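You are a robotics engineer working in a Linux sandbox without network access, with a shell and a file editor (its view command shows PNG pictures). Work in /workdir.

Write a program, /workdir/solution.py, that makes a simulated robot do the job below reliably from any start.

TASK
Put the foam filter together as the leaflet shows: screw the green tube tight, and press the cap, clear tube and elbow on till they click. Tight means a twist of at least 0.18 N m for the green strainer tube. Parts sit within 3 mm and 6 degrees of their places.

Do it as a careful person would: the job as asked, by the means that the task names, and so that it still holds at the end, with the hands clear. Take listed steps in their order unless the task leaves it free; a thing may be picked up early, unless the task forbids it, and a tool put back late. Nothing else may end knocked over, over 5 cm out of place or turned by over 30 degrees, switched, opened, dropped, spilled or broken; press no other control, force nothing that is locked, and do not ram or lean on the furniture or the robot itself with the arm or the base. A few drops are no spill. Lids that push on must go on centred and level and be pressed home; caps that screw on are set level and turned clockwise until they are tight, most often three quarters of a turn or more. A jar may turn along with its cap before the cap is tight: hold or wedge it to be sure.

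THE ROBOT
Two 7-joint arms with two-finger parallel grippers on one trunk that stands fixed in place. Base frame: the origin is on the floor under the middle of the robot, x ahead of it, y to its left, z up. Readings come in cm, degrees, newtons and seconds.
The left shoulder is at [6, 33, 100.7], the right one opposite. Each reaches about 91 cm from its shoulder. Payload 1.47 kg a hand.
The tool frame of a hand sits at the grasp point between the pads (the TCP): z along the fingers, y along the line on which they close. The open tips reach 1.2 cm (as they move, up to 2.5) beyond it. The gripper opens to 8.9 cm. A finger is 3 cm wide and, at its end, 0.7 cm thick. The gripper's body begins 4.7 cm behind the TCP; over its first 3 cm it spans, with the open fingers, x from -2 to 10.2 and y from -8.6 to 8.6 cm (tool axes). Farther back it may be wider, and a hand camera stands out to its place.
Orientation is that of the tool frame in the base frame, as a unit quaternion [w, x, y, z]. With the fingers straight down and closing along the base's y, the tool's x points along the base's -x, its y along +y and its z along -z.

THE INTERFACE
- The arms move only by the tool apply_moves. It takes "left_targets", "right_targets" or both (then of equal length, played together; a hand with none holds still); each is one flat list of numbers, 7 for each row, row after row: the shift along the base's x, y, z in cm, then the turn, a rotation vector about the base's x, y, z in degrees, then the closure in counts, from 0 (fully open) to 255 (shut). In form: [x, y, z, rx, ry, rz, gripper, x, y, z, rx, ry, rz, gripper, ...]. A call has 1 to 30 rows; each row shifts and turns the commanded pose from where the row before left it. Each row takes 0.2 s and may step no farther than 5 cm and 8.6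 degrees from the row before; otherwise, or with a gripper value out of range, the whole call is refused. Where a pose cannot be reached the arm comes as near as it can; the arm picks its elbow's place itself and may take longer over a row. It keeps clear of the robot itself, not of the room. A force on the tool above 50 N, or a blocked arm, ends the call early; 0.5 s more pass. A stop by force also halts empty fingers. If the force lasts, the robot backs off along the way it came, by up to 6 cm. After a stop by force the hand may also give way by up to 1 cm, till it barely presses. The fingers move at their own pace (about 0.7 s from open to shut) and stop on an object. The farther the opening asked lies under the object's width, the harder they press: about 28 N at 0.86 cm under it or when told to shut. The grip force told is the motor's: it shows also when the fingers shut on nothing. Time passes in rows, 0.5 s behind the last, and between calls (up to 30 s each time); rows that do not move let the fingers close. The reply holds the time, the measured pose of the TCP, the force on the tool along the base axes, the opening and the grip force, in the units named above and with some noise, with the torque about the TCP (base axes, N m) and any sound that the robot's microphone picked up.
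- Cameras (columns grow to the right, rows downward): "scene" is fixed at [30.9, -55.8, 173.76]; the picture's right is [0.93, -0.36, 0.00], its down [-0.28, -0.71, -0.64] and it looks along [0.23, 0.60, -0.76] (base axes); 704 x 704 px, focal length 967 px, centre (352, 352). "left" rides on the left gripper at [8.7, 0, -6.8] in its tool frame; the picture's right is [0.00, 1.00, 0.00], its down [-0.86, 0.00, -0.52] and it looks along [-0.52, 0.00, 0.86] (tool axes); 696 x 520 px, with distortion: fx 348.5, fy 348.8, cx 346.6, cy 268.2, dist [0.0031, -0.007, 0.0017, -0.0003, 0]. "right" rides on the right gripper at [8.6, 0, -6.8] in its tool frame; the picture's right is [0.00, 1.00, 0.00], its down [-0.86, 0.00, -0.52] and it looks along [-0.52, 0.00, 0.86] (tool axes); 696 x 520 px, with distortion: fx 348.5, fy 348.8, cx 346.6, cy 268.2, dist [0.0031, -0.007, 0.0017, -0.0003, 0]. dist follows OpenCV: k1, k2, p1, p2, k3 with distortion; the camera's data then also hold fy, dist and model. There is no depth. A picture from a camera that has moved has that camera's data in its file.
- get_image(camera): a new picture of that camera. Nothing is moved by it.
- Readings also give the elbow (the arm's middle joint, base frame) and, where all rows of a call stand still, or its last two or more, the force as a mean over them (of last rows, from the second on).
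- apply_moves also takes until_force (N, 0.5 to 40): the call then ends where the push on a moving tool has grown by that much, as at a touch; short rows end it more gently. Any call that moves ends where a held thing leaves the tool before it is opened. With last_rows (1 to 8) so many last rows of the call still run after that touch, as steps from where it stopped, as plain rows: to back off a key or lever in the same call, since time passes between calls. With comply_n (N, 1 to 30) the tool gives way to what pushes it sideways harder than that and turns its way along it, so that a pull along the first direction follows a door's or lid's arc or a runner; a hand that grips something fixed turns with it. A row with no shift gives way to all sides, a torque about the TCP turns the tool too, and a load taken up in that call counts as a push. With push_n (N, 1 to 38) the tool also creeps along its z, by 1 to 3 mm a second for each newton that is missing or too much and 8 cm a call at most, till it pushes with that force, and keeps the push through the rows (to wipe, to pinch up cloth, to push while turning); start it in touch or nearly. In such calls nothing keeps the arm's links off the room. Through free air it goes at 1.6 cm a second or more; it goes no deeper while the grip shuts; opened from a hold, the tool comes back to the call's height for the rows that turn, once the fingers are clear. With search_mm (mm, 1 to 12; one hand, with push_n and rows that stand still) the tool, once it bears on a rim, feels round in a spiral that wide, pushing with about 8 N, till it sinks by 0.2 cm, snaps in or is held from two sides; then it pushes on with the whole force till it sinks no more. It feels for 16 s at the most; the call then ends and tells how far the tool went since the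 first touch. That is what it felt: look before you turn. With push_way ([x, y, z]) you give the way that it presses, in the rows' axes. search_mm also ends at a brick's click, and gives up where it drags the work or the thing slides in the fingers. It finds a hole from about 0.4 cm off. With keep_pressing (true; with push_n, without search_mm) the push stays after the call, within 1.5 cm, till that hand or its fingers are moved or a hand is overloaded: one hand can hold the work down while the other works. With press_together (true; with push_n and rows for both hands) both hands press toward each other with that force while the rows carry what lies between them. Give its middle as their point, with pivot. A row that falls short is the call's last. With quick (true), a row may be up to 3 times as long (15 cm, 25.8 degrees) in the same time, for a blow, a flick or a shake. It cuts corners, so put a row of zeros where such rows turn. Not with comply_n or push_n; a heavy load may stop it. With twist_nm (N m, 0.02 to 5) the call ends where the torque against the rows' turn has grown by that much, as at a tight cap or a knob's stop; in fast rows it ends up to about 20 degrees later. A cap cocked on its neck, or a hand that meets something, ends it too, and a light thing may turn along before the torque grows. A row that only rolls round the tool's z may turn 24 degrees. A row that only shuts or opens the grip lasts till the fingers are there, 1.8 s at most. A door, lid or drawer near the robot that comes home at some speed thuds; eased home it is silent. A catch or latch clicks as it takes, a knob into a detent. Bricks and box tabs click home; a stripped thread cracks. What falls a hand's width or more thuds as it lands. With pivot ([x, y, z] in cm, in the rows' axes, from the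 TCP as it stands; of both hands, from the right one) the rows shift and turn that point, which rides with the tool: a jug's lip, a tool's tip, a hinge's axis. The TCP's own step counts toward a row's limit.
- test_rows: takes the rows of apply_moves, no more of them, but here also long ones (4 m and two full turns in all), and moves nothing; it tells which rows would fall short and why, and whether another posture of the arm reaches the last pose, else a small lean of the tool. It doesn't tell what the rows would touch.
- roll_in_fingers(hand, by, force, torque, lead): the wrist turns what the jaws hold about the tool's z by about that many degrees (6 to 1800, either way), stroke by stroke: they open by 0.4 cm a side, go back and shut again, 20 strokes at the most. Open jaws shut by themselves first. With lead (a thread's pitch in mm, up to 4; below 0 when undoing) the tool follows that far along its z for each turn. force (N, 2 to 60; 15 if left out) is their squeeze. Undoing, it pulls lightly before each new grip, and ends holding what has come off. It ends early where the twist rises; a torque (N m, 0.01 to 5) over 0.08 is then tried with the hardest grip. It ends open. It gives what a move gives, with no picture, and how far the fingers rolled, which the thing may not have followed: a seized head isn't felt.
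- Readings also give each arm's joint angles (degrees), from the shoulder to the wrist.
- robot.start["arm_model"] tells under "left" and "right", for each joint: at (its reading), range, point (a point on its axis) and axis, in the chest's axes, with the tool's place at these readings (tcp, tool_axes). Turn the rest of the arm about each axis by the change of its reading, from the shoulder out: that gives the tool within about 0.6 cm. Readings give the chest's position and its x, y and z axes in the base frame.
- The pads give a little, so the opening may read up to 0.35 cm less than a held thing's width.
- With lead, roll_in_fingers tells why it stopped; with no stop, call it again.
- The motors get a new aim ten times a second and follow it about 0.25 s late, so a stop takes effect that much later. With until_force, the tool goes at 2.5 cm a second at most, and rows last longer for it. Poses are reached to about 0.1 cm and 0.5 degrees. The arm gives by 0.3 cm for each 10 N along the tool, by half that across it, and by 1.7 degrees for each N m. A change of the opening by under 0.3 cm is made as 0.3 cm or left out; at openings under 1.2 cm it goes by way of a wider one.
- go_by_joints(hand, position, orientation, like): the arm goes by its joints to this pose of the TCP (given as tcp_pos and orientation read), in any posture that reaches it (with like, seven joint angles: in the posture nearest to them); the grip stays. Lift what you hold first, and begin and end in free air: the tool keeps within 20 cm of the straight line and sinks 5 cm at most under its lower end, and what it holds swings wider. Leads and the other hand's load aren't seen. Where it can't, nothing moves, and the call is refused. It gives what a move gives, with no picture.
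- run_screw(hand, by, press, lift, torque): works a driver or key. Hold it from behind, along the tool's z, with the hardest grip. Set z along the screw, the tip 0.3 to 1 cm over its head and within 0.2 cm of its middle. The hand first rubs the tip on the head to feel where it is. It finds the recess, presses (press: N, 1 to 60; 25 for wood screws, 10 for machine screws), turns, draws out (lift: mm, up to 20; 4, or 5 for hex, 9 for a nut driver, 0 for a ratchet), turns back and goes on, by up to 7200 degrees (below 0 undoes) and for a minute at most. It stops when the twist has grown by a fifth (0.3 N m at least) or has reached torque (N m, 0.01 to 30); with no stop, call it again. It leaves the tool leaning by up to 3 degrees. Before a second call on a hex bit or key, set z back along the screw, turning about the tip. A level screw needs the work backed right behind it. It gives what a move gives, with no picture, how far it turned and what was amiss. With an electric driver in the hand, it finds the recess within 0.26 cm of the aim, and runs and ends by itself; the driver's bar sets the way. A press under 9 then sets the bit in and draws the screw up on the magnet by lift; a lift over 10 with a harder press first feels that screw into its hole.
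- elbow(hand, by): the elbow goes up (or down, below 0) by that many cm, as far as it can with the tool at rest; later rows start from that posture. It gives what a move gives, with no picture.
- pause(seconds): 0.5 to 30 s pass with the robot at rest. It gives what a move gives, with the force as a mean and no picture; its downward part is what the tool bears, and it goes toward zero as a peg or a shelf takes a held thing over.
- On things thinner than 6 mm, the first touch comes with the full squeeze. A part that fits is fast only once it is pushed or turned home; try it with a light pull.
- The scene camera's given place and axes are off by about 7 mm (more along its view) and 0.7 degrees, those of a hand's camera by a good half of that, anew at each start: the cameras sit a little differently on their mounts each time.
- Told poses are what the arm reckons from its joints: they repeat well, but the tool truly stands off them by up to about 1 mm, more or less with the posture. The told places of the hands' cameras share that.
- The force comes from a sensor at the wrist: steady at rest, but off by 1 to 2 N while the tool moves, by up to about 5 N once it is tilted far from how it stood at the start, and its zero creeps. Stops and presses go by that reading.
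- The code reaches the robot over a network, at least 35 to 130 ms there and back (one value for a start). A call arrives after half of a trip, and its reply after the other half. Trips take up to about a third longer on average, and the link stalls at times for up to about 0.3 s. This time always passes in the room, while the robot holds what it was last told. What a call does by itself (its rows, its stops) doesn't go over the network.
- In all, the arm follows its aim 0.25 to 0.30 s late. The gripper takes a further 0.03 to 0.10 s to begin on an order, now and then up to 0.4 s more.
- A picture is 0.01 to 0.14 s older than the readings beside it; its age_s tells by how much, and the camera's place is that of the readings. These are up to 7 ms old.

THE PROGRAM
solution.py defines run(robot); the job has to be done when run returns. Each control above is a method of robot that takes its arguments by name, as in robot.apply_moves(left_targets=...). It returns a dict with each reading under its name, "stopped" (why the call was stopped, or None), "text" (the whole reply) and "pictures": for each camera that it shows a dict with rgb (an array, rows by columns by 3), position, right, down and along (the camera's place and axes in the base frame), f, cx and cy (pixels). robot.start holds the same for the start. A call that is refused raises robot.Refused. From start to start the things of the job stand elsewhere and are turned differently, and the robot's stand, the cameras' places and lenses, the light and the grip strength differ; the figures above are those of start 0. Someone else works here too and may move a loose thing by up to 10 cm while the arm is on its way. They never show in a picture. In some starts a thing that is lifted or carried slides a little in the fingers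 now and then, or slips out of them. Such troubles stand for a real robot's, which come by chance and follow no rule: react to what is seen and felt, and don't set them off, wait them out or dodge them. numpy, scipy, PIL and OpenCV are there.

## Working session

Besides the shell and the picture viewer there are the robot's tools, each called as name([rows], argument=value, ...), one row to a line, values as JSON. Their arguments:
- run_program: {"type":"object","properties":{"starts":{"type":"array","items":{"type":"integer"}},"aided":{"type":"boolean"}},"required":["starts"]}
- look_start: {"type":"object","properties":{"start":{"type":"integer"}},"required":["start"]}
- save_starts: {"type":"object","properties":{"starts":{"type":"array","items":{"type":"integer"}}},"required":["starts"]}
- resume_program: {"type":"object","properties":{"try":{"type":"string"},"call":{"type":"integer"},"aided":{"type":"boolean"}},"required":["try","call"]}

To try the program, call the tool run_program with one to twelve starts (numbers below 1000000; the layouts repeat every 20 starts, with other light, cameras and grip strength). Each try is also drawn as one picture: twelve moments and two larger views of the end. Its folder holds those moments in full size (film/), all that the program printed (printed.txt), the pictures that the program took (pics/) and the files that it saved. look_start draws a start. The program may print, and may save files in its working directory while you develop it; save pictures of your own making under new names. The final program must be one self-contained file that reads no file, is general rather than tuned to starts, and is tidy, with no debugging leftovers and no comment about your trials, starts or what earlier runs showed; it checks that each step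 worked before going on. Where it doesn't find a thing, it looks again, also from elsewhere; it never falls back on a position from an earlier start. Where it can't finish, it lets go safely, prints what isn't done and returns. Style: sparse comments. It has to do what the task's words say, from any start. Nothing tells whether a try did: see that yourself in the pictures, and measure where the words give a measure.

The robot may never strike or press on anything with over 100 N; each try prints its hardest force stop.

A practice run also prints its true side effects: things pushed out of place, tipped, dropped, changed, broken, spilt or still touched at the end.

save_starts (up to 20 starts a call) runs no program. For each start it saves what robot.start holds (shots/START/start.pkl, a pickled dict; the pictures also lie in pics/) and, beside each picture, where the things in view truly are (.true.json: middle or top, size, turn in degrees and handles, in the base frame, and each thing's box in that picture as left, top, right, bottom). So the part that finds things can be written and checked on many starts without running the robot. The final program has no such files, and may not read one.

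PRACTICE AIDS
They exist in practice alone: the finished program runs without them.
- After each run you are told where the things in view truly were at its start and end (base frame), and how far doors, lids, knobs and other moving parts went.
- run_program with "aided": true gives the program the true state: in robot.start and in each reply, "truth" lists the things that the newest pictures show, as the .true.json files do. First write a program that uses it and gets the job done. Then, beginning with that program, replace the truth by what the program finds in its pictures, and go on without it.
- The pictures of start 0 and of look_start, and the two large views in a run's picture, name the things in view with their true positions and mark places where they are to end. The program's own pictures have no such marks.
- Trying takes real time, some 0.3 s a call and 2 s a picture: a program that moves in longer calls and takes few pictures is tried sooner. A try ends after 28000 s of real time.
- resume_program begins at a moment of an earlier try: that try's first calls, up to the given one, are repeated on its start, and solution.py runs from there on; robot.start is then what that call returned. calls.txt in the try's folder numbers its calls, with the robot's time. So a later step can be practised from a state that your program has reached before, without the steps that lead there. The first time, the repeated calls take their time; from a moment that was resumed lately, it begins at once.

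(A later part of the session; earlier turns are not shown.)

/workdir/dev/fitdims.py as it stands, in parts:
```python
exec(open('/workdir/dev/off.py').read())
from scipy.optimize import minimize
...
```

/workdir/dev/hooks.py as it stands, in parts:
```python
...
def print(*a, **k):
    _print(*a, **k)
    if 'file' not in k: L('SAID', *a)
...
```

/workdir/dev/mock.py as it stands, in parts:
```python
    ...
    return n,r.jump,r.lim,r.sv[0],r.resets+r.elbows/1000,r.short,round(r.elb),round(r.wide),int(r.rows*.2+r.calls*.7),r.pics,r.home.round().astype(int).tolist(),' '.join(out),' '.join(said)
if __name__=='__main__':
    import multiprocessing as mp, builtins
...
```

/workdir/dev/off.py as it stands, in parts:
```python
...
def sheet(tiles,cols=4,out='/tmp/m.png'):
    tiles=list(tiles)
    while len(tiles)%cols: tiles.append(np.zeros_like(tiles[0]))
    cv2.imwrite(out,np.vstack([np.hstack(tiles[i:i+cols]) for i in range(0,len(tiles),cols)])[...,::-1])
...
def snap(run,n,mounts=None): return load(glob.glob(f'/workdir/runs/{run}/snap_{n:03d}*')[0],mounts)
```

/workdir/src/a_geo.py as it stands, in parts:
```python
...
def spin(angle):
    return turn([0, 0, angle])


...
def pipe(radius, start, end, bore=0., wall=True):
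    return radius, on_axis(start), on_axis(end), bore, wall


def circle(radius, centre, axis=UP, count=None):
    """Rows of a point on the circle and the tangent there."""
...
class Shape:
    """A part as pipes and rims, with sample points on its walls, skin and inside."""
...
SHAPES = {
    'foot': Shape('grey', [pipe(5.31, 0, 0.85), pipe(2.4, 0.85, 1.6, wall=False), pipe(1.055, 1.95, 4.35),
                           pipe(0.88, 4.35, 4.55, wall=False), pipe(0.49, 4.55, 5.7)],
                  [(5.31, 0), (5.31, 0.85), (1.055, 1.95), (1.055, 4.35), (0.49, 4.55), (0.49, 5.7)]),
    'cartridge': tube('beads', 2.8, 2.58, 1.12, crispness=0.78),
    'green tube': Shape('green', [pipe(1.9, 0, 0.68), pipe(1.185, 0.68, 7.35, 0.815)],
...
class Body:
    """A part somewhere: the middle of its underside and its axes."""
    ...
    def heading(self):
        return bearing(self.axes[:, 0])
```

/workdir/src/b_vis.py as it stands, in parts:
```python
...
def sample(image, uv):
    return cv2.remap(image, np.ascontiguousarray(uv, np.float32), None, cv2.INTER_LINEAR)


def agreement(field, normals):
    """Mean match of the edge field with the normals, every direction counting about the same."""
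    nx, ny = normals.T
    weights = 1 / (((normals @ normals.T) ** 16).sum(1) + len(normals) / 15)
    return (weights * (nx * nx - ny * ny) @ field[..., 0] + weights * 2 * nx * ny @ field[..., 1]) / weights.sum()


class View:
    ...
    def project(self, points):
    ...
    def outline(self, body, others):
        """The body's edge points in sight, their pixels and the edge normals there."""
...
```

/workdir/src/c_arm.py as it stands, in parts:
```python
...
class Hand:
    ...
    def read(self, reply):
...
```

run_program(starts=[25,27,41,43,49,52,54,46], aided=true)

```text
start 25: the program ran to its end; ended at 690 s after 451 calls; force stops 0; side effects: none; picture: runs/014_start25/film.png
truly, at the start (base frame, cm): weighted filter foot middle [76.5, 6.1, 77.9], turned -70.0 degrees; ceramic bead cartridge middle [71.1, 34.7, 76.7], turned -78.0 degrees; coarse black foam ring middle [63.0, 22.4, 76.5], turned -78.0 degrees; medium blue foam ring middle [60.9, 32.6, 76.3], turned -78.0 degrees; fine yellow foam ring middle [73.2, 24.5, 76.2], turned -78.0 degrees; blue air stone middle [66.1, -26.0, 76.9], turned -95.0 degrees; green strainer tube middle [72.0, -21.0, 79.1], turned -95.0 degrees; black filter cap middle [60.6, -20.0, 76.6], turned -95.0 degrees; clear lift tube middle [71.0, -32.5, 78.4], turned -95.0 degrees; black outlet elbow middle [60.3, -31.5, 77.2], turned -5.0 degrees; fittings tray middle [65.6, -26.0, 75.7], turned -95.0 degrees
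truly, at the end (base frame, cm): weighted filter foot middle [76.5, 6.0, 77.9], turned -73.0 degrees; ceramic bead cartridge middle [76.4, 6.0, 78.3], turned -102.0 degrees; coarse black foam ring middle [76.5, 6.0, 81.5], turned -98.0 degrees; medium blue foam ring middle [76.5, 6.0, 83.5], turned -95.0 degrees; fine yellow foam ring middle [76.5, 6.1, 85.2], turned -99.0 degrees; black filter cap middle [76.5, 6.0, 87.3], turned 25.0 degrees; clear lift tube middle [76.5, 6.0, 90.5], turned -71.0 degrees; black outlet elbow middle [77.1, 6.3, 94.3], turned 24.0 degrees; fittings tray middle [65.6, -26.1, 75.7], turned -95.0 degrees; foam tray middle [67.0, 28.6, 75.6], turned -78.0 degrees; tare key middle [84.4, -36.5, 77.7], slid to -0.0 (shut 0.0, open 0.2); on/off key middle [85.3, -33.7, 77.7], slid to -0.0 (shut 0.0, open 0.2)
truly, parts that move: tare key slides from 0 (shut) to 2 (open) mm: -0 at the start, -0 to -0 on the way, -0 at the end; on/off key slides from 0 (shut) to 2 (open) mm: -0 at the start, -0 to -0 on the way, -0 at the end
The filter is put together.

start 27: the program ran to its end; ended at 833 s after 636 calls; force stops 0; side effects: none; picture: runs/014_start27/film.png
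truly, at the start (base frame, cm): weighted filter foot middle [60.1, 18.4, 77.9], turned 96.0 degrees; ceramic bead cartridge middle [61.4, 44.0, 76.7], turned -83.0 degrees; coarse black foam ring middle [52.4, 32.3, 76.5], turned -83.0 degrees; medium blue foam ring middle [51.0, 42.6, 76.3], turned -83.0 degrees; fine yellow foam ring middle [62.7, 33.7, 76.2], turned -83.0 degrees; blue air stone middle [56.9, -6.8, 76.9], turned -89.0 degrees; green strainer tube middle [62.3, -1.3, 79.1], turned -89.0 degrees; black filter cap middle [50.8, -1.4, 76.6], turned -89.0 degrees; clear lift tube middle [62.4, -12.8, 78.4], turned -89.0 degrees; black outlet elbow middle [51.6, -12.9, 77.2], turned 1.0 degrees; fittings tray middle [56.4, -6.9, 75.7], turned -89.0 degrees; foam tray middle [56.9, 38.1, 75.6], turned -83.0 degrees; on/off key middle [75.3, -23.7, 77.7], slid to -0.0 (shut 0.0, open 0.2); tare key middle [74.4, -26.5, 77.7], slid to -0.0 (shut 0.0, open 0.2)
truly, at the end (base frame, cm): weighted filter foot middle [60.3, 18.5, 77.9], turned 90.0 degrees; ceramic bead cartridge middle [60.3, 18.5, 78.3], turned -116.0 degrees; coarse black foam ring middle [60.3, 18.5, 81.5], turned -82.0 degrees; medium blue foam ring middle [60.3, 18.5, 83.5], turned -90.0 degrees; fine yellow foam ring middle [60.3, 18.5, 85.2], turned -90.0 degrees; black filter cap middle [60.3, 18.5, 87.3], turned 36.0 degrees; clear lift tube middle [60.3, 18.5, 90.5], turned -65.0 degrees; black outlet elbow middle [60.8, 19.0, 94.3], turned 36.0 degrees; foam tray middle [56.9, 38.1, 75.6], turned -83.0 degrees; tare key middle [74.4, -26.5, 77.7], slid to -0.0 (shut 0.0, open 0.2); foam filter leaflet middle [82.1, 26.3, 88.3], turned -94.0 degrees; on/off key middle [75.3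, -23.7, 77.7], slid to -0.0 (shut 0.0, open 0.2); fittings tray middle [56.4, -6.9, 75.7], turned -89.0 degrees; digital scale middle [82.1, -23.5, 76.9], turned -108.0 degrees
truly, parts that move: on/off key slides from 0 (shut) to 2 (open) mm: -0 at the start, -0 to -0 on the way, -0 at the end; tare key slides from 0 (shut) to 2 (open) mm: -0 at the start, -0 to -0 on the way, -0 at the end; tape roll turns from 0 (shut) to 360 (open) degrees: 0 at the start, 0 to 0 on the way, 0 at the end
Trying again: the left hand was stopped on its way.
The filter is put together.

start 41: the program ran to its end; ended at 567 s after 393 calls; force stops 0; side effects: none; picture: runs/014_start41/film.png
truly, at the start (base frame, cm): weighted filter foot middle [59.8, 5.7, 77.9], turned 152.0 degrees; ceramic bead cartridge middle [59.3, 35.9, 76.7], turned -76.0 degrees; coarse black foam ring middle [51.7, 23.3, 76.5], turned -76.0 degrees; medium blue foam ring middle [49.2, 33.4, 76.3], turned -76.0 degrees; fine yellow foam ring middle [61.8, 25.8, 76.2], turned -76.0 degrees; blue air stone middle [51.1, -19.4, 76.9], turned -88.0 degrees; green strainer tube middle [56.4, -13.7, 79.1], turned -88.0 degrees; black filter cap middle [44.9, -14.2, 76.6], turned -88.0 degrees; clear lift tube middle [56.8, -25.2, 78.4], turned -88.0 degrees; black outlet elbow middle [46.0, -25.6, 77.2], turned 2.0 degrees; fittings tray middle [50.6, -19.5, 75.7], turned -88.0 degrees; foam tray middle [55.5, 29.6, 75.6], turned -76.0 degrees; on/off key middle [70.3, -33.7, 77.7], slid to -0.0 (shut 0.0, open 0.2); tare key middle [69.4, -36.5, 77.7], slid to -0.0 (shut 0.0, open 0.2); foam filter leaflet middle [81.0, 15.5, 88.3], turned -90.0 degrees; tape strip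 middle [77.8, 43.3, 80.1], turned -79.0 degrees
truly, at the end (base frame, cm): weighted filter foot middle [59.9, 5.6, 77.9], turned 153.0 degrees; ceramic bead cartridge middle [59.9, 5.5, 78.3], turned -105.0 degrees; coarse black foam ring middle [59.9, 5.6, 81.5], turned -97.0 degrees; medium blue foam ring middle [59.9, 5.6, 83.5], turned -93.0 degrees; fine yellow foam ring middle [59.9, 5.6, 85.2], turned -101.0 degrees; blue air stone middle [59.8, 5.6, 84.7], turned -83.0 degrees; green strainer tube middle [59.9, 5.6, 83.3], turned -77.0 degrees; black filter cap middle [59.9, 5.6, 87.3], turned 39.0 degrees; clear lift tube middle [59.9, 5.6, 90.5], turned -62.0 degrees; black outlet elbow middle [60.4, 6.0, 94.3], turned 36.0 degrees; foam tray middle [55.5, 29.6, 75.6], turned -76.0 degrees; fittings tray middle [50.6, -19.5, 75.7], turned -88.0 degrees; tare key middle [69.4, -36.5, 77.7], slid to -0.0 (shut 0.0, open 0.2); on/off key middle [70.3, -33.7, 77.7], slid to -0.0 (shut 0.0, open 0.2); digital scale middle [77.1, -33.5, 76.9], turned -109.0 degrees; foam filter leaflet middle [81.0, 15.5, 88.3], turned -90.0 degrees
truly, parts that move: on/off key slides from 0 (shut) to 2 (open) mm: -0 at the start, -0 to -0 on the way, -0 at the end; tare key slides from 0 (shut) to 2 (open) mm: -0 at the start, -0 to -0 on the way, -0 at the end; tape roll turns from 0 (shut) to 360 (open) degrees: 0 at the start, 0 to 0 on the way, 0 at the end
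The filter is put together.

start 43: the program ran to its end; ended at 614 s after 414 calls; force stops 0; side effects: none; picture: runs/014_start43/film.png
truly, at the start (base frame, cm): weighted filter foot middle [55.6, 15.2, 77.9], turned 127.0 degrees; ceramic bead cartridge middle [56.9, 43.5, 76.7], turned -88.0 degrees; coarse black foam ring middle [46.9, 32.7, 76.5], turned -88.0 degrees; medium blue foam ring middle [46.5, 43.1, 76.3], turned -88.0 degrees; fine yellow foam ring middle [57.3, 33.1, 76.2], turned -88.0 degrees; blue air stone middle [52.3, -15.2, 76.9], turned -90.0 degrees; green strainer tube middle [57.8, -9.7, 79.1], turned -90.0 degrees; black filter cap middle [46.3, -9.6, 76.6], turned -90.0 degrees; clear lift tube middle [57.7, -21.2, 78.4], turned -90.0 degrees; black outlet elbow middle [47.0, -21.1, 77.2], turned 0.0 degrees; fittings tray middle [51.8, -15.2, 75.7], turned -90.0 degrees; on/off key middle [70.3, -23.7, 77.7], slid to -0.0 (shut 0.0, open 0.2); tare key middle [69.4, -26.5, 77.7], slid to -0.0 (shut 0.0, open 0.2); foam tray middle [51.9, 38.1, 75.6], turned -88.0 degrees; digital scale middle [77.1, -23.5, 76.9], turned -109.0 degrees
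truly, at the end (base frame, cm): weighted filter foot middle [55.8, 15.3, 77.9], turned 108.0 degrees; ceramic bead cartridge middle [55.8, 15.3, 78.3], turned -138.0 degrees; coarse black foam ring middle [55.7, 15.3, 81.5], turned -115.0 degrees; medium blue foam ring middle [55.7, 15.3, 83.5], turned -141.0 degrees; fine yellow foam ring middle [55.7, 15.3, 85.2], turned -102.0 degrees; black filter cap middle [55.8, 15.3, 87.3], turned 29.0 degrees; clear lift tube middle [55.8, 15.3, 90.5], turned -60.0 degrees; black outlet elbow middle [56.4, 15.6, 94.3], turned 28.0 degrees; foam tray middle [51.9, 38.1, 75.6], turned -88.0 degrees; tare key middle [69.4, -26.5, 77.7], slid to -0.0 (shut 0.0, open 0.2); on/off key middle [70.3, -23.7, 77.7], slid to -0.0 (shut 0.0, open 0.2); fittings tray middle [51.8, -15.1, 75.7], turned -90.0 degrees; foam filter leaflet middle [79.1, 26.5, 88.3], turned -87.0 degrees; digital scale middle [77.1, -23.5, 76.9], turned -109.0 degrees; plastic scoop middle [68.5, -64.1, 77.1], turned 90.0 degrees
truly, parts that move: on/off key slides from 0 (shut) to 2 (open) mm: -0 at the start, -0 to -0 on the way, -0 at the end; tare key slides from 0 (shut) to 2 (open) mm: -0 at the start, -0 to -0 on the way, -0 at the end
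The filter is put together.

start 49: the program ran to its end; ended at 607 s after 409 calls; force stops 0; side effects: none; picture: runs/014_start49/film.png
truly, at the start (base frame, cm): weighted filter foot middle [57.3, -8.2, 77.9], turned -162.0 degrees; ceramic bead cartridge middle [59.2, 23.4, 76.7], turned -75.0 degrees; coarse black foam ring middle [51.8, 10.7, 76.5], turned -75.0 degrees; medium blue foam ring middle [49.1, 20.8, 76.3], turned -75.0 degrees; fine yellow foam ring middle [61.8, 13.3, 76.2], turned -75.0 degrees; blue air stone middle [51.7, -34.5, 76.9], turned -93.0 degrees; green strainer tube middle [57.5, -29.3, 79.1], turned -93.0 degrees; black filter cap middle [46.0, -28.8, 76.6], turned -93.0 degrees; clear lift tube middle [56.9, -40.8, 78.4], turned -93.0 degrees; black outlet elbow middle [46.2, -40.3, 77.2], turned -3.0 degrees; foam tray middle [55.5, 17.0, 75.6], turned -75.0 degrees; fittings tray middle [51.2, -34.5, 75.7], turned -93.0 degrees
truly, at the end (base frame, cm): weighted filter foot middle [57.2, -8.4, 77.9], turned -176.0 degrees; ceramic bead cartridge middle [57.2, -8.5, 78.3], turned -118.0 degrees; coarse black foam ring middle [57.1, -8.4, 81.5], turned -85.0 degrees; medium blue foam ring middle [57.1, -8.5, 83.5], turned -91.0 degrees; fine yellow foam ring middle [57.1, -8.5, 85.2], turned -91.0 degrees; blue air stone middle [57.2, -8.5, 84.7], turned -80.0 degrees; green strainer tube middle [57.2, -8.4, 83.3], turned -89.0 degrees; black filter cap middle [57.2, -8.4, 87.3], turned 33.0 degrees; clear lift tube middle [57.2, -8.4, 90.5], turned -52.0 degrees; black outlet elbow middle [57.8, -8.1, 94.3], turned 26.0 degrees; fittings tray middle [51.2, -34.6, 75.7], turned -93.0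 degrees; foam tray middle [55.5, 17.0, 75.6], turned -75.0 degrees; twisted tape scrap middle [66.5, 41.8, 75.3], turned -112.0 degrees; on/off key middle [70.3, -43.7, 77.7], slid to -0.0 (shut 0.0, open 0.2); tare key middle [69.4, -46.5, 77.7], slid to -0.0 (shut 0.0, open 0.2); tape strip middle [77.8, 33.3, 80.1], turned -79.0 degrees
truly, parts that move: box near wall turns from 0 (shut) to 90 (open) degrees: -0 at the start, -0 to -0 on the way, -0 at the end; on/off key slides from 0 (shut) to 2 (open) mm: -0 at the start, -0 to -0 on the way, -0 at the end; tare key slides from 0 (shut) to 2 (open) mm: -0 at the start, -0 to -0 on the way, -0 at the end
The filter is put together.

start 52: the program ran to its end; ended at 622 s after 427 calls; force stops 0; side effects: none; picture: runs/014_start52/film.png
truly, at the start (base frame, cm): weighted filter foot middle [53.4, 10.2, 77.9], turned 153.0 degrees; ceramic bead cartridge middle [53.1, 37.5, 76.7], turned -88.0 degrees; coarse black foam ring middle [43.1, 26.7, 76.5], turned -88.0 degrees; medium blue foam ring middle [42.7, 37.1, 76.3], turned -88.0 degrees; fine yellow foam ring middle [53.5, 27.1, 76.2], turned -88.0 degrees; blue air stone middle [47.2, -21.9, 76.9], turned -88.0 degrees; green strainer tube middle [52.5, -16.3, 79.1], turned -88.0 degrees; black filter cap middle [41.0, -16.6, 76.6], turned -88.0 degrees; clear lift tube middle [52.8, -27.8, 78.4], turned -88.0 degrees; black outlet elbow middle [42.1, -28.1, 77.2], turned 2.0 degrees; foam tray middle [48.1, 32.1, 75.6], turned -88.0 degrees; fittings tray middle [46.7, -21.9, 75.7], turned -88.0 degrees; on/off key middle [65.3, -33.7, 77.7], slid to -0.0 (shut 0.0, open 0.2); tare key middle [64.4, -36.5, 77.7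], slid to -0.0 (shut 0.0, open 0.2); foam filter leaflet middle [76.0, 15.5, 88.3], turned -90.0 degrees; tape strip middle [72.8, 43.3, 80.1], turned -79.0 degrees
truly, at the end (base frame, cm): weighted filter foot middle [53.3, 10.2, 77.9], turned 143.0 degrees; ceramic bead cartridge middle [53.3, 10.2, 78.3], turned -130.0 degrees; coarse black foam ring middle [53.3, 10.1, 81.5], turned -102.0 degrees; medium blue foam ring middle [53.3, 10.1, 83.5], turned -122.0 degrees; fine yellow foam ring middle [53.3, 10.1, 85.2], turned -104.0 degrees; black filter cap middle [53.3, 10.2, 87.3], turned 19.0 degrees; clear lift tube middle [53.3, 10.2, 90.5], turned -63.0 degrees; black outlet elbow middle [54.0, 10.4, 94.3], turned 18.0 degrees; foam tray middle [48.1, 32.1, 75.6], turned -88.0 degrees; tare key middle [64.4, -36.5, 77.7], slid to -0.0 (shut 0.0, open 0.2); on/off key middle [65.3, -33.7, 77.7], slid to -0.0 (shut 0.0, open 0.2); fittings tray middle [46.7, -21.9, 75.7], turned -88.0 degrees; digital scale middle [72.1, -33.5, 76.9], turned -109.0 degrees; foam filter leaflet middle [76.0, 15.5, 88.3], turned -90.0 degrees; tape roll middle [78.7, 44.4, 79.6], turned to 0.0 degrees (shut 0.0, open 360.0); tape dispenser middle [76.9, 44.1, 77.7], turned -79.0 degrees
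truly, parts that move: on/off key slides from 0 (shut) to 2 (open) mm: -0 at the start, -0 to -0 on the way, -0 at the end; tare key slides from 0 (shut) to 2 (open) mm: -0 at the start, -0 to -0 on the way, -0 at the end; tape roll turns from 0 (shut) to 360 (open) degrees: 0 at the start, 0 to 0 on the way, 0 at the end
The filter is put together.

start 54: the program ran to its end; ended at 356 s after 218 calls; force stops 0; side effects: none; picture: runs/014_start54/film.png
truly, at the start (base frame, cm): weighted filter foot middle [50.4, -4.2, 77.9], turned 125.0 degrees; ceramic bead cartridge middle [51.0, 25.5, 76.7], turned -87.0 degrees; coarse black foam ring middle [41.2, 14.5, 76.5], turned -87.0 degrees; medium blue foam ring middle [40.7, 24.9, 76.3], turned -87.0 degrees; fine yellow foam ring middle [51.6, 15.1, 76.2], turned -87.0 degrees; blue air stone middle [46.5, -30.4, 76.9], turned -91.0 degrees; green strainer tube middle [52.1, -25.0, 79.1], turned -91.0 degrees; black filter cap middle [40.6, -24.8, 76.6], turned -91.0 degrees; clear lift tube middle [51.9, -36.5, 78.4], turned -91.0 degrees; black outlet elbow middle [41.1, -36.3, 77.2], turned -1.0 degrees; foam tray middle [46.1, 20.0, 75.6], turned -87.0 degrees; foam filter leaflet middle [73.9, 6.7, 88.3], turned -90.0 degrees; fittings tray middle [46.0, -30.4, 75.7], turned -91.0 degrees; twisted tape scrap middle [61.5, 41.8, 75.3], turned -112.0 degrees; right near flap middle [77.0, 43.6, 95.0], turned to 0.1 degrees (shut 90.0, open 0.0); tape dispenser middle [76.9, 34.1, 77.7], turned -79.0 degrees
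truly, at the end (base frame, cm): weighted filter foot middle [50.2, -4.3, 77.9], turned 124.0 degrees; ceramic bead cartridge middle [50.2, -4.3, 78.3], turned -99.0 degrees; coarse black foam ring middle [50.3, -4.3, 81.5], turned -82.0 degrees; medium blue foam ring middle [39.8, 19.9, 76.3], turned -87.0 degrees; fine yellow foam ring middle [51.6, 15.1, 76.2], turned -87.0 degrees; blue air stone middle [46.5, -30.4, 76.9], turned -91.0 degrees; green strainer tube middle [50.2, -4.3, 83.3], turned -86.0 degrees; black filter cap middle [40.6, -24.8, 76.6], turned -91.0 degrees; clear lift tube middle [51.9, -36.5, 78.4], turned -91.0 degrees; black outlet elbow middle [41.1, -36.3, 77.2], turned -1.0 degrees; fittings tray middle [46.0, -30.4, 75.7], turned -91.0 degrees; on/off key middle [65.3, -43.7, 77.7], slid to -0.0 (shut 0.0, open 0.2); twisted tape scrap middle [61.5, 41.8, 75.3], turned -112.0 degrees; foam tray middle [46.1, 20.0, 75.6], turned -87.0 degrees; tare key middle [64.4, -46.5, 77.7], slid to -0.0 (shut 0.0, open 0.2); digital scale middle [72.1, -43.5, 76.9], turned -109.0 degrees
truly, parts that move: right near flap turns from 90 (shut) to 0 (open) degrees: 0.1 at the start, 0.1 to 0.1 on the way, 0.1 at the end; box near wall turns from 0 (shut) to 90 (open) degrees: -0 at the start, -0 to -0 on the way, -0 at the end; right lower flap turns from 90 (shut) to 0 (open) degrees: 0 at the start, 0 to 0 on the way, 0 at the end; on/off key slides from 0 (shut) to 2 (open) mm: -0 at the start, -0 to -0 on the way, -0 at the end; tare key slides from 0 (shut) to 2 (open) mm: -0 at the start, -0 to -0 on the way, -0 at the end
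Trying again: the left arm fell short.
Trying again: the left arm fell short.
Trying again: the left arm fell short.
Giving up: the left arm fell short. Not done: blue ring, yellow ring, air stone, cap, clear tube, elbow

start 46: the program ran to its end; ended at 799 s after 606 calls; force stops 0; side effects: none; picture: runs/014_start46/film.png
truly, at the start (base frame, cm): weighted filter foot middle [66.3, -0.8, 77.9], turned 103.0 degrees; ceramic bead cartridge middle [68.0, 25.4, 76.7], turned -98.0 degrees; coarse black foam ring middle [56.3, 16.5, 76.5], turned -98.0 degrees; medium blue foam ring middle [57.7, 26.8, 76.3], turned -98.0 degrees; fine yellow foam ring middle [66.6, 15.1, 76.2], turned -98.0 degrees; blue air stone middle [61.7, -33.4, 76.9], turned -88.0 degrees; green strainer tube middle [67.0, -27.8, 79.1], turned -88.0 degrees; black filter cap middle [55.5, -28.1, 76.6], turned -88.0 degrees; clear lift tube middle [67.4, -39.3, 78.4], turned -88.0 degrees; black outlet elbow middle [56.6, -39.6, 77.2], turned 2.0 degrees; fittings tray middle [61.2, -33.5, 75.7], turned -88.0 degrees; foam tray middle [62.1, 21.0, 75.6], turned -98.0 degrees
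truly, at the end (base frame, cm): weighted filter foot middle [65.8, -0.7, 77.9], turned 98.0 degrees; ceramic bead cartridge middle [65.8, -0.7, 78.3], turned -125.0 degrees; coarse black foam ring middle [65.8, -0.7, 81.5], turned -105.0 degrees; medium blue foam ring middle [65.9, -0.7, 83.5], turned -119.0 degrees; fine yellow foam ring middle [65.8, -0.8, 85.2], turned -108.0 degrees; green strainer tube middle [65.8, -0.7, 83.3], turned -81.0 degrees; black filter cap middle [65.8, -0.7, 87.3], turned 31.0 degrees; fittings tray middle [61.2, -33.4, 75.7], turned -88.0 degrees; foam tray middle [62.1, 21.0, 75.6], turned -98.0 degrees; twisted tape scrap middle [76.5, 41.8, 75.3], turned -112.0 degrees; on/off key middle [80.3, -43.7, 77.7], slid to -0.0 (shut 0.0, open 0.2); tare key middle [79.4, -46.5, 77.7], slid to -0.0 (shut 0.0, open 0.2)
truly, parts that move: on/off key slides from 0 (shut) to 2 (open) mm: -0 at the start, -0 to -0 on the way, -0 at the end; tare key slides from 0 (shut) to 2 (open) mm: -0 at the start, -0 to -0 on the way, -0 at the end; tape roll turns from 0 (shut) to 360 (open) degrees: 0 at the start, 0 to 0 on the way, 0 at the end
The filter is put together.
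```

```bash
cd /workdir && grep -h "fit (blue" -A42 runs/014_start54/log.txt | grep -v "  \. " | cut -c1-210; echo ======; grep -h "fit (cap" -A400 runs/014_start49/log.txt | grep "nipple\|<cap\|<elbow\|turn_cap\|press\|plan" | cut -c1-170
```

```text
  296 c173  fit (blue ring)
  296 c173   pick (blue ring)
  296 c173    plan  -> (left -13.16 10 -40.21)  
  301 c178    !! MOVED blue ring [40.7, 24.9, 76.3] [39.8, 19.9, 76.3] [75.4, 77.2] tilt 0 yaw -87.0 -87.0
  301 c178    match (v30 v31) (<blue ring [40.59 24.92 75.38] t0.0 ERR [ 0.79  5.02 -0.02] T0> R[1.   0.5  0.51])
  301 c178    seek (blue ring)
  309 c184     TEXT left hand out of reach, approached as far as the arm can: row 3 (row 3: the arm would meet the robot's body; short by 0.9 cm and 8.0 degrees)
  309 c184     TROUBLE in seek the left arm fell short
  309 c184    TROUBLE in pick the left arm fell short
  309 c184   TROUBLE in fit the left arm fell short
  309 c184  SAID Trying again: the left arm fell short.
  309 c184  stand_back ()
  315 c188  fit (blue ring)
  315 c188   pick (blue ring)
  315 c188    seek (blue ring)
  322 c193     TEXT left hand out of reach, approached as far as the arm can: row 3 (row 3: the arm would meet the robot's body; short by 0.4 cm and 3.0 degrees)
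  322 c193     TROUBLE in seek the left arm fell short
  322 c193    TROUBLE in pick the left arm fell short
  322 c193   TROUBLE in fit the left arm fell short
  322 c193  SAID Trying again: the left arm fell short.
  322 c193  stand_back ()
  329 c198  fit (blue ring)
  329 c198   pick (blue ring)
  329 c198    seek (blue ring)
  337 c204     TEXT left hand out of reach, approached as far as the arm can: row 3 (row 3: the arm would meet the robot's body; short by 0.9 cm and 8.0 degrees)
  337 c204     TROUBLE in seek the left arm fell short
  337 c204    TROUBLE in pick the left arm fell short
  337 c204   TROUBLE in fit the left arm fell short
  337 c204  SAID Trying again: the left arm fell short.
  337 c204  stand_back ()
  342 c208  fit (blue ring)
  342 c208   pick (blue ring)
  342 c208    seek (blue ring)
  349 c213     TEXT left hand out of reach, approached as far as the arm can: row 3 (row 3: the arm would meet the robot's body; short by 0.5 cm and 4.0 degrees)
  349 c213     TROUBLE in seek the left arm fell short
  349 c213    TROUBLE in pick the left arm fell short
  349 c213   TROUBLE in fit the left arm fell short
  349 c213  SAID Giving up: the left arm fell short. Not done: blue ring, yellow ring, air stone, cap, clear tube, elbow
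  349 c213  stand_back ()
  356 c218  END {'foot': ([50.2, -4.3, 77.9], 75.0, 0, 124.0), 'cartridge': ([50.2, -4.3, 78.3], 77.0, 0, -99.0), 'black ring': ([50.3, -4.3, 81.5], 80.4, 0, -82.0), 'blue ring': ([39.8, 19.9, 76.3], 75.4, 0, -
======
  412 c264    plan  -> (right 6.05 20 25.70)  
  417 c269    match (v51 v52) (<cap [ 46.02 -28.74  75.5 ] t0.0 ERR [0.02 0.06 0.1 ] T0 H-93.0> R[1.   0.75 0.98])
  427 c275    match (v53) (<cap [ 46.02 -28.81  78.73] t0.1 ERR [ 0.02 -0.01  0.13] T0 H-93.0> R[0.86 0.8  0.98])
  430 c277    match (v54) (<cap [ 51.28 -11.18  89.77] t0.3 ERR [-0.02  0.02  0.07] T0 H-73.0> R[0.89 0.62 0.98])
  432 c279    match (v55) (<cap [57.31 -8.4  88.73] t0.2 ERR [0.01 0.   0.13] T0 H-73.0> R[0.87 0.71 0.98])
  443 c289    match (v56 v57) (<cap [57.18 -8.34 86.32] t0.4 ERR [-0.02  0.06  0.12] T0 H-74.0> R[1.   0.72 0.98])
  443 c289   inspect  -> (<cap [57.18 -8.34 86.32] t0.4 ERR [-0.02  0.06  0.12] T0 H-74.0> (v56 v57))  
  443 c289   plan  -> (right -2.75 20 25.73)  
  443 c289   nipple_bearing  -> 282.00  
  443 c289   turn_cap (cap 103.73)
  466 c301    match (v58 v59) (<cap [57.17 -8.42 86.34] t0.3 ERR [-0.03 -0.02  0.14] T0 H30.0> R[1.   0.71 0.98])
  466 c301   inspect  -> (<cap [57.17 -8.42 86.34] t0.3 ERR [-0.03 -0.02  0.14] T0 H30.0> (v58 v59))  
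  466 c301   plan  -> (right -2.75 20 25.70)  
  466 c301   nipple_bearing  -> 26.00  
  466 c301   press (cap 0.24)
  485 c316    match (v60 v61) (<cap [57.13 -8.4  86.22] t0.4 ERR [-0.07 -0.    0.12] T0 H30.0> R[1.   0.71 0.98])
  485 c316   inspect  -> (<cap [57.13 -8.4  86.22] t0.4 ERR [-0.07 -0.    0.12] T0 H30.0> (v60 v61))  
  485 c316   nipple_bearing  -> 26.00  
  485 c316    plan  -> (right -8.78 40 25.71)  
  505 c330    find_stack  -> True (<cap [57.17 -8.41 86.1 ] t0.0 ERR [-0.03 -0.01  0.  ] T0 H30.0>) 
  524 c346    find_stack  -> True (<cap [57.11 -8.44 86.1 ] t0.0 ERR [-0.09  0.06  0.  ] T0 H31.0>) 
  524 c346   press (clear tube 0.16)
  546 c363    find_stack  -> True (<cap [57.1  -8.44 86.1 ] t0.0 ERR [-0.1  -0.04  0.  ] T0 H32.0>) 
  546 c363    plan  -> (right -2.75 20 26.00)  
  551 c368    match (v71 v72) (<elbow [ 45.47 -40.25  75.48] t0.0 h-3 ERR [-0.03  0.02  0.08] T0 H-3.0> R[1.   0.75 0.99])
  561 c374    match (v73) (<elbow [ 45.43 -40.31  78.62] t0.0 h-3 ERR [0.03 0.06 0.12] T0 H-3.0> R[0.54 0.59 0.99])
  565 c377    match (v74) (<elbow [ 51.28 -11.31  96.25] t0.4 h26 ERR [-0.06  0.1   0.15] T1 H36.0> R[0.57 0.3  0.99])
  567 c379    match (v75) (<elbow [57.08 -8.53 95.24] t0.2 h26 ERR [-0.05  0.08  0.14] T1 H36.0> R[0.58 0.28 0.99])
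  579 c389    match (v76 v77) (<elbow [57.16 -8.4  92.65] t1.0 h34 ERR [-0.06 -0.01  0.15] T0 H34.0> R[1.   0.6  0.99])
  579 c389   inspect  -> (<elbow [57.16 -8.4  92.65] t1.0 h34 ERR [-0.06 -0.01  0.15] T0 H34.0> (v76 v77))  
  579 c389   press (elbow 0.25)
  601 c405    match (v78 v79) (<elbow [57.13 -8.41 92.55] t0.6 h26 ERR [-0.04 -0.    0.15] T0 H26.0> R[1.   0.57 0.99])
  601 c405   inspect  -> (<elbow [57.13 -8.41 92.55] t0.6 h26 ERR [-0.04 -0.    0.15] T0 H26.0> (v78 v79))  
```

```bash
cd /workdir && for s in 25 27 41 43 46 49 52 54; do echo $s $(grep -c "torque grew" runs/014_start$s/log.txt) $(grep "sweep_round" runs/014_start$s/log.txt | head -1) $(grep "torque grew" runs/014_start$s/log.txt | sed 's/.*row \([0-9]*\).*/\1/' | tr '\n' ' '); done; awk '/ screw /{p=1} p{print} /inspect/{if(p)exit}' runs/014_start46/log.txt | head -50 | cut -c1-120; tail -8 runs/014_start46/log.txt | cut -c1-250
```

```text
25 1 124 c81 sweep_round -> (left 40 -60.94 19.06) 9
27 12 114 c76 sweep_round -> (left 40 -65.01 34.99) 7 5 6 7 5 6 6 7 7 7 6 7
41 1 122 c81 sweep_round -> (right 40 -14.42 85.58) 12
43 1 115 c76 sweep_round -> (left 40 -69.67 30.33) 3
46 12 120 c80 sweep_round -> (right 40 -21.82 78.18) 10 8 12 10 10 10 10 9 11 10 9 4
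49 2 120 c78 sweep_round -> (right 40 -24.23 75.77) 13 3
52 1 126 c82 sweep_round -> (left 40 -75.67 24.33) 13
54 1 125 c82 sweep_round -> (right 40 -17.05 82.95) 13
  120 c80   screw (green tube)
  120 c80    sweep_round  -> (right 40 -21.82 78.18)  
  122 c81      . [66.32, -0.91, 91.14] F [-0.6, -0.8, 0.3] Mz 0.01 gap 3.67 0.0
  124 c82      . [65.89, -1.25, 91.6] F [-0.6, 0.0, 0.3] Mz -0.06 gap 3.67 0.1
  128 c83       . [65.91, -1.3, 83.88] F [-0.6, -0.2, 0.1] Mz -0.04 gap 3.67 0.0
  128 c83    lower (83.82) -> 0.06  
  129 c84      . [65.98, -1.22, 83.88] F [-0.7, -0.1, 0.4] Mz -0.06 gap 3.67 0.0
  130 c85      . [65.98, -1.22, 83.88] F [-0.64, -0.04, 0.31] Mz -0.06 gap 3.67 0.1
  132 c86      . [65.98, -1.24, 83.91] F [2.6, 2.6, 7.2] Mz -0.04 gap 2.36 24.3
  133 c87      . [65.97, -1.25, 83.9] F [1.7, 2.3, 9.3] Mz -0.07 gap 2.36 24.4
  134 c88      . [65.96, -1.27, 83.9] F [3.1, 3.3, 11.4] Mz -0.08 gap 2.36 24.6
  137 c89    TEXT stopped in row 10 (right hand): the torque grew by the amount asked; the commanded pose is now the mea
  137 c89      . [65.58, -0.91, 83.87] F [-0.3, -1.8, 0.6] Mz 0.15 gap 2.36 24.2
  139 c90      . [65.58, -0.89, 83.83] F [-0.45, -1.96, 0.84] Mz 0.16 gap 3.67 0.0
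  141 c91      . [65.56, -0.89, 83.82] F [0.7, -2.6, 13.3] Mz 0.15 gap 2.36 24.7
  142 c92      . [65.57, -0.91, 83.78] F [1.8, -3.2, 16.9] Mz 0.17 gap 2.36 24.9
  143 c93      . [65.56, -0.91, 83.78] F [3.1, -2.2, 18.8] Mz 0.14 gap 2.36 25.2
  144 c94      . [65.55, -0.91, 83.78] F [3.06, -2.21, 18.89] Mz 0.13 gap 2.36 24.6
  144 c95      . [65.55, -0.91, 83.78] F [2.94, -2.3, 18.87] Mz 0.16 gap 2.36 25.3
  145 c96      . [65.55, -0.91, 83.78] F [2.85, -2.4, 18.89] Mz 0.17 gap 2.36 25.0
  146 c97      . [65.54, -0.91, 83.78] F [2.74, -2.42, 18.91] Mz 0.13 gap 2.36 24.5
  147 c98      . [65.54, -0.91, 83.78] F [2.4, -1.3, 18.5] Mz 0.18 gap 2.36 25.1
  148 c99      . [65.53, -0.89, 83.78] F [2.3, -1.0, 18.9] Mz 0.17 gap 2.36 25.3
  149 c100      . [65.53, -0.89, 83.78] F [2.5, -1.2, 18.9] Mz 0.18 gap 2.36 24.8
  149 c101      . [65.53, -0.88, 83.78] F [2.0, -1.6, 18.8] Mz 0.16 gap 2.36 25.1
  150 c102      . [65.52, -0.87, 83.78] F [2.4, -1.5, 18.9] Mz 0.18 gap 2.36 24.7
  151 c103      . [65.53, -0.86, 83.78] F [0.2, -3.0, 19.3] Mz 0.18 gap 2.36 25.3
  152 c104      . [65.51, -0.85, 83.79] F [-0.2, -3.7, 19.6] Mz 0.18 gap 2.36 25.2
  153 c105      . [65.51, -0.84, 83.79] F [-0.1, -3.4, 19.8] Mz 0.18 gap 2.36 24.9
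  154 c106      . [65.62, -0.81, 83.79] F [-0.76, -1.89, 0.92] Mz 0.18 gap 3.67 0.0
  156 c107      . [65.6, -0.82, 83.78] F [3.0, -0.1, 11.3] Mz 0.17 gap 2.36 24.8
  157 c108      . [65.63, -0.68, 83.76] F [2.2, -1.7, 12.4] Mz 0.21 gap 2.36 25.2
  162 c109      . [65.98, -1.27, 83.82] F [-0.9, 0.0, 0.0] Mz -0.08 gap 3.64 0.0
  163 c110      . [65.94, -1.31, 83.81] F [3.9, 2.9, 9.9] Mz -0.08 gap 2.4 25.5
  166 c111    TEXT stopped in row 8 (right hand): the torque grew by the amount asked; the commanded pose is now the mea
  166 c111      . [65.59, -1.03, 83.78] F [-0.7, -1.5, 1.1] Mz 0.1 gap 2.4 25.3
  168 c112      . [65.69, -1.03, 83.82] F [-0.87, -1.83, 0.57] Mz 0.12 gap 3.67 0.1
  170 c113      . [65.65, -1.03, 83.81] F [3.1, -0.8, 12.7] Mz 0.14 gap 2.4 25.3
  171 c114      . [65.64, -1.02, 83.8] F [3.7, -0.7, 17.1] Mz 0.13 gap 2.4 25.6
  172 c115      . [65.64, -1.03, 83.79] F [3.5, -1.1, 18.4] Mz 0.15 gap 2.4 25.1
  173 c116      . [65.63, -1.03, 83.79] F [3.38, -1.18, 18.47] Mz 0.14 gap 2.4 25.0
  174 c117      . [65.63, -1.03, 83.79] F [3.32, -1.26, 18.49] Mz 0.15 gap 2.4 24.7
  174 c118      . [65.62, -1.03, 83.79] F [3.24, -1.33, 18.54] Mz 0.14 gap 2.4 25.2
  175 c119      . [65.62, -1.03, 83.79] F [3.11, -1.4, 18.53] Mz 0.15 gap 2.4 25.0
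  176 c120      . [65.62, -1.03, 83.79] F [3.0, -0.5, 18.3] Mz 0.16 gap 2.4 25.8
  177 c121      . [65.61, -1.02, 83.79] F [3.2, -0.1, 18.2] Mz 0.15 gap 2.4 25.5
  178 c122      . [65.6, -1.02, 83.79] F [3.1, -0.4, 18.3] Mz 0.17 gap 2.4 25.0
  178 c123      . [65.6, -1.0, 83.79] F [0.7, -2.9, 18.7] Mz 0.16 gap 2.4 25.1
  179 c124      . [65.6, -1.0, 83.79] F [0.7, -2.4, 19.0] Mz 0.15 gap 2.4 24.7
  180 c125      . [65.59, -0.99, 83.79] F [0.4, -2.3, 18.8] Mz 0.14 gap 2.4 24.9
  789 c597   inspect (elbow)
  789 c597    stance  -> (right P[66.02 -0.5  99.75])  
  792 c601    find_stack  -> True (<clear tube [65.72 -0.7  87.5 ] t0.0 ERR [-0.08  0.    0.  ] T0>) 
  792 c601    match (v78 v79) (<elbow [65.7  -0.68 92.56] t0.9 h28 ERR [-0.09  0.05  0.16] T0 H28.0> R[1.   0.53 0.99])
  792 c601   inspect  -> (<elbow [65.7  -0.68 92.56] t0.9 h28 ERR [-0.09  0.05  0.16] T0 H28.0> (v78 v79))  
  792 c601  SAID The filter is put together.
  792 c601  stand_back ()
  799 c606  END {'foot': ([65.8, -0.7, 77.9], 75.0, 0, 98.0), 'cartridge': ([65.8, -0.7, 78.3], 77.0, 0, -125.0), 'black ring': ([65.8, -0.7, 81.5], 80.4, 0, -105.0), 'blue ring': ([65.9, -0.7, 83.5], 82.6, 0, -119.0), 'yellow ring': ([65.8, -0.8, 85
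```

```bash
cd /workdir && grep -h "stopped on its way" -B9 -A22 runs/014_start27/log.txt | grep -v "  \. " | cut -c1-200 | head -36; grep -h "SLID\|MOVED" runs/014*/log.txt | cut -c1-190; python3 - <<'E'
import re,glob,numpy as np
E=[]
for f in sorted(glob.glob('runs/01[0-4]*/log.txt')):
    H=None;e=[]
    for l in open(f):
        m=re.search(r'inspect  -> \(<cap.* H(-?[\d.]+)> \((v\d+) (v\d+)',l)
        if m: H=float(m[1])
        m=re.search(r'nipple_bearing  -> ([\d.]+)',l)
        if m and H is not None: e.append(int((float(m[1])-H+180)%360-180))
    if e: print(f[5:-8],e)
E
```

```text
  538 c402    lower (78.42) -> -0.02  
  541 c404    grip (5.20) -> None gap 5.25 1.2 J[ -76.   74.   76.  128. -127.   49.   72.] 
  543 c406    match (v39) (<yellow ring [62.7  33.82 78.66] t0.1 ERR [0.   0.12 0.06] T0> R[0.91 0.79 0.99])
  543 c406   pick  -> left  
  543 c406   put_on (left yellow ring)
  545 c408    match (v40) (<yellow ring [53.76 20.2  89.7 ] t0.1 ERR [-0.04  0.1   0.1 ] T0> R[0.91 0.75 0.99])
  545 c408    find_stack  -> True (<green tube [60.14 18.55 79.6 ] t0.0 ERR [0.04 0.15 0.  ] T0>) 
  546 c409    TEXT stopped in row 3 (left hand): the held thing left the tool; the commanded pose is now the measured one
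  546 c409    TROUBLE in put_on the left hand was stopped on its way
  546 c409   TROUBLE in fit the left hand was stopped on its way
  546 c409  SAID Trying again: the left hand was stopped on its way.
  546 c409  stand_back ()
  546 c410   match (v41) (<yellow ring [59.75 18.62 88.75] t0.1 ERR [0.05 0.02 0.15] T0> R[0.91 0.82 0.99])
  548 c411   put_back (left)
  553 c414    lower (78.43) -> -0.01  
  555 c415    grip (6.85) -> None gap 6.85 0.1 J[ -76.   73.   75.  128. -126.   48.   72.] 
  560 c419  fit (yellow ring)
  560 c419   pick (yellow ring)
  560 c419    plan  -> (left 0.85 40 -14.94)  
  564 c422    !! MOVED yellow ring [59.7, 18.6, 89.4] [62.8, 33.7, 76.2] [75.4, 77.0] tilt 0 yaw -95.0 -79.0
  565 c424    match (v42 v43) (<yellow ring [62.76 33.82 75.42] t0.0 ERR [-0.04  0.12  0.02] T0> R[1.   0.82 0.99])
  569 c426    lower (78.35) -> -0.07  
  572 c428     TEXT stopped in row 4 (left hand): the held thing left the tool; the commanded pose is now the measured one
  572 c428    grip (5.20) -> None gap 5.38 0.1 J[ -77.   74.   76.  128. -126.   48.   71.] 
  573 c429    grip (7.03) -> None gap 7.01 0.0 J[ -77.   74.   76.  128. -126.   48.   71.] 
  574 c430    plan  -> (left 0.83 40 -14.94)  
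  577 c434    match (v44 v45) (<yellow ring [62.85 33.9  75.49] t0.0 ERR [0.05 0.1  0.09] T0> R[1.   0.83 0.99])
  580 c436    lower (78.42) -> -0.01  
  583 c438    grip (5.20) -> None gap 5.25 0.8 J[ -77.   74.   75.  128. -127.   48.   72.] 
  585 c440    match (v46) (<yellow ring [62.84 33.96 78.65] t0.0 ERR [0.04 0.06 0.05] T0> R[0.91 0.81 0.99])
  444 c280    !! MOVED cap [60.6, -20.0, 76.6] [69.3, -20.0, 76.6] [75.4, 77.8] tilt 0 yaw -95.0 -88.0
  564 c422    !! MOVED yellow ring [59.7, 18.6, 89.4] [62.8, 33.7, 76.2] [75.4, 77.0] tilt 0 yaw -95.0 -79.0
  525 c360    !! SLID elbow tool [ 0.01 -0.11  0.04] world [-0.04  0.1  -0.04] tilt 0 3 gap 2.36 27.2
  470 c342    !! MOVED foot [66.2, -0.9, 77.9] [65.9, -0.9, 77.9] [75.0, 80.8] tilt 0 yaw 103.0 96.0
  658 c495    !! MOVED foot [65.9, -1.0, 77.9] [65.8, -0.7, 77.9] [75.0, 80.8] tilt 0 yaw 97.0 98.0
  301 c178    !! MOVED blue ring [40.7, 24.9, 76.3] [39.8, 19.9, 76.3] [75.4, 77.2] tilt 0 yaw -87.0 -87.0
011_start0 [-1, -3, 0]
011_start13 [2, -4, -2]
012_start21 [0, -2, -2]
012_start22 [-2, -1, -3]
012_start31 [-3, -4, -1]
012_start36 [-1, -5, -1]
014_start25 [1, 0, -1]
014_start27 [1, -1, 0]
014_start41 [-1, -2, -3]
014_start43 [-2, 8, -1]
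014_start46 [-2, -2, -2]
014_start49 [-4, -4, -4]
014_start52 [1, -4, -1]
```

```bash
cd /workdir && cat > dev/nip.py <<'E'
exec(open('/workdir/dev/off.py').read())
import re
def cases(pat='01[124]*',key='cap'):
    out=[]
    for f in sorted(glob.glob(f'/workdir/runs/{pat}/log.txt')):
        run=f.split('/')[-2]; axis=None
        for l in open(f):
            m=re.search(r'inspect  -> \(<'+key+r' \[(.*?)\].* \(v(\d+) v(\d+)\)',l)
            if m:
                V=[snap(run,int(m[2])),snap(run,int(m[3]))]
                if 'cap' in V[1].truth: out.append((run,int(m[2]),V,np.array(m[1].split(),float),V[1].truth['cap']))
    return out
if __name__=='__main__':
    T=[]
    for run,n,V,p,t in cases('014_start4[39]'):
        if len(T)>=8: break
        for v in V[:2]:
            if (n,run[-2:]) and len(T)<12:
                c=v.project(p+[0,0,1.4]); sc=400/(2*3*v.focal[0]/np.linalg.norm(v.eye-p))
                M=np.array([[sc,0,200-sc*c[0]],[0,sc,200-sc*c[1]]]); im=cv2.warpAffine(v.rgb,M,(400,400),flags=cv2.INTER_CUBIC)
                im=(255*np.clip(im/110.,0,1)**.8).astype('uint8')
                for z in (1.4,):
                    u=(v.project(t.place+t.axes@[1.74,0,z])-c)*sc+200; cv2.circle(im,tuple(u.round().astype(int)),1,(255,0,0),-1)
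                cv2.putText(im,f'{run} {v.f[-22:-12]} H{t.heading():.0f}',(2,14),0,.45,(255,0,255)); T.append(im)
    sheet(T[2:8],3)
E
python3 dev/nip.py
```

```text
(no output)
```

View /tmp/m.png

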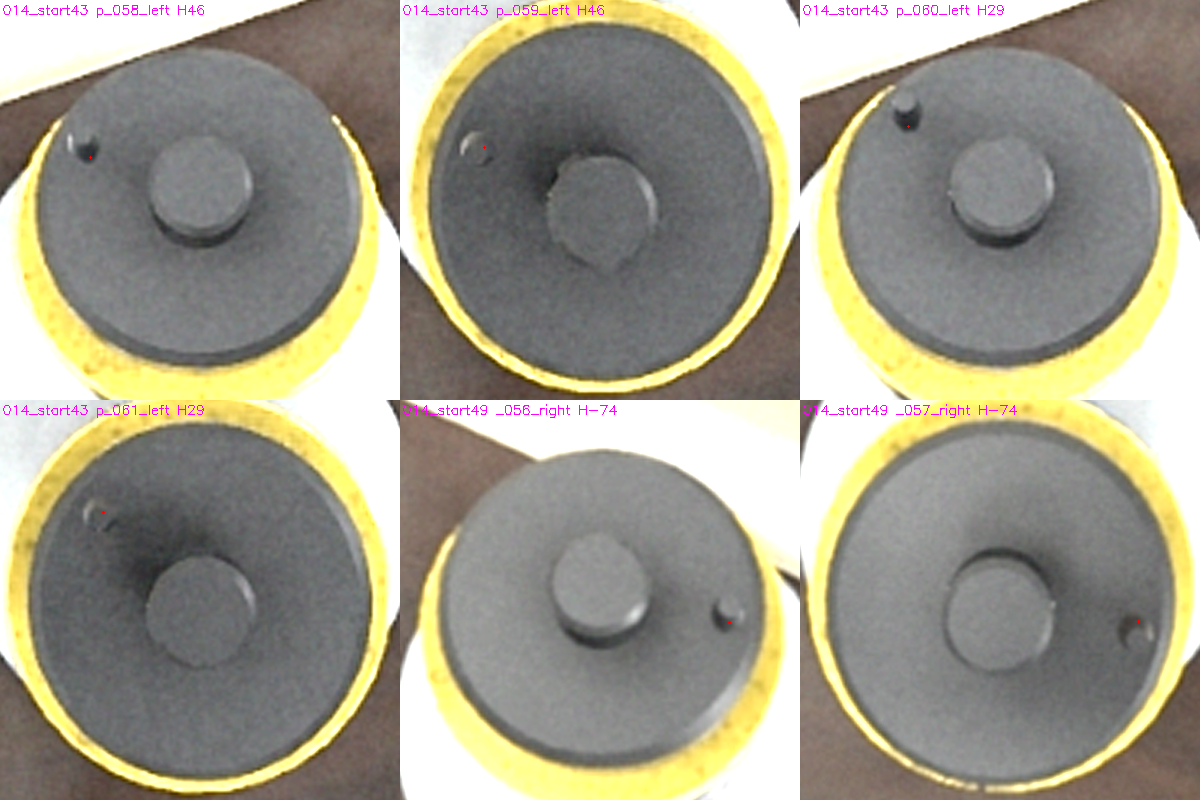

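```bash
cd /workdir && cat > dev/nip2.py <<'E'
__name__='x'
exec(open('/workdir/dev/nip.py').read())
C=cases('01[124]*'); print(len(C))
def score(V,p,a,R,r,h,raw=False):
    SHAPES['nipple']=Shape('dark',[pipe(r,0,h)],[(r,0),(r,h)])
    out=[]
    for x in np.atleast_1d(a):
        b=Body('nipple',p+spin(x)@[R,0,1.4]); s=0
        for v in V:
            _,uv,n=v.outline(b,[]); s+=agreement(sample(v.field,uv[None])[0],n)
        out.append(s/len(V))
    return np.array(out)
# cap place refitted with z fixed to the truth
CC=[]
for run,n,V,p,t in C:
    CC.append((V,p,t.heading(),p[2]-t.place[2]))
res=[]
for R in (1.7,1.75,1.8):
  for r in (.17,.2,.23):
    for h in (.15,.25,.35,.45):
        s=np.array([score(V,p,H+np.array([-2,-1,0,1,2]),R,r,h) for V,p,H,dz in CC[::2]])
        res.append((s.max(1).mean().round(3),R,r,h,s.mean(0).round(2)))
for x in sorted(res,key=lambda x:-x[0])[:6]: print(*x)
_,R,r,h,_=max(res,key=lambda x:x[0])
A=np.arange(-180,180,2.); E=[];M=[]
for V,p,H,dz in CC:
    s=score(V,p,H+A,R,r,h); k=s.argmax(); fine=A[k]+np.arange(-3,3.1,.5); sf=gaussian_filter1d(score(V,p,H+fine,R,r,h),1); E.append(fine[sf.argmax()]); M.append((s[k],s[abs(A-A[k])>15].max()))
print(np.array(E)); print(np.array(M).T)
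E
time python3 dev/nip2.py
```

```text
39
0.322 1.7 0.17 0.15 [0.21 0.28 0.31 0.29 0.24]
0.303 1.7 0.17 0.25 [0.2  0.26 0.29 0.27 0.22]
0.28 1.7 0.2 0.15 [0.21 0.25 0.26 0.25 0.21]
0.28 1.7 0.2 0.25 [0.2  0.25 0.26 0.24 0.2 ]
0.269 1.75 0.2 0.15 [0.19 0.24 0.26 0.24 0.19]
0.261 1.7 0.17 0.35 [0.17 0.22 0.25 0.24 0.2 ]
[-1.5  0.5  0.5  0.5  1.5  1.   0.   0.5  0.5 -1.   1.   0.5  0.   1.5 -0.5  0.   0.5  0.5 -0.5  0.5 -0.5  0.5 -0.5  0.5 -0.5  1.   0.5 -1.   1.   0.  -1.   1.   1.  -1.5 -0.5 -1.   1.  -1.   0. ]
[[0.27 0.25 0.32 0.29 0.38 0.38 0.32 0.34 0.42 0.25 0.36 0.29 0.21 0.36 0.31 0.27 0.34 0.46 0.3  0.32 0.27 0.3  0.3  0.23 0.25 0.32 0.32 0.33 0.26 0.32 0.4  0.37 0.5  0.35 0.31 0.25 0.26 0.33 0.23]
 [0.08 0.06 0.07 0.06 0.08 0.07 0.06 0.06 0.05 0.06 0.06 0.06 0.07 0.09 0.06 0.07 0.08 0.11 0.06 0.06 0.05 0.08 0.08 0.1  0.07 0.08 0.06 0.15 0.07 0.05 0.06 0.08 0.09 0.05 0.06 0.07 0.05 0.08 0.06]]
real	0m11.495s
user	0m10.646s
sys	0m1.018s
```

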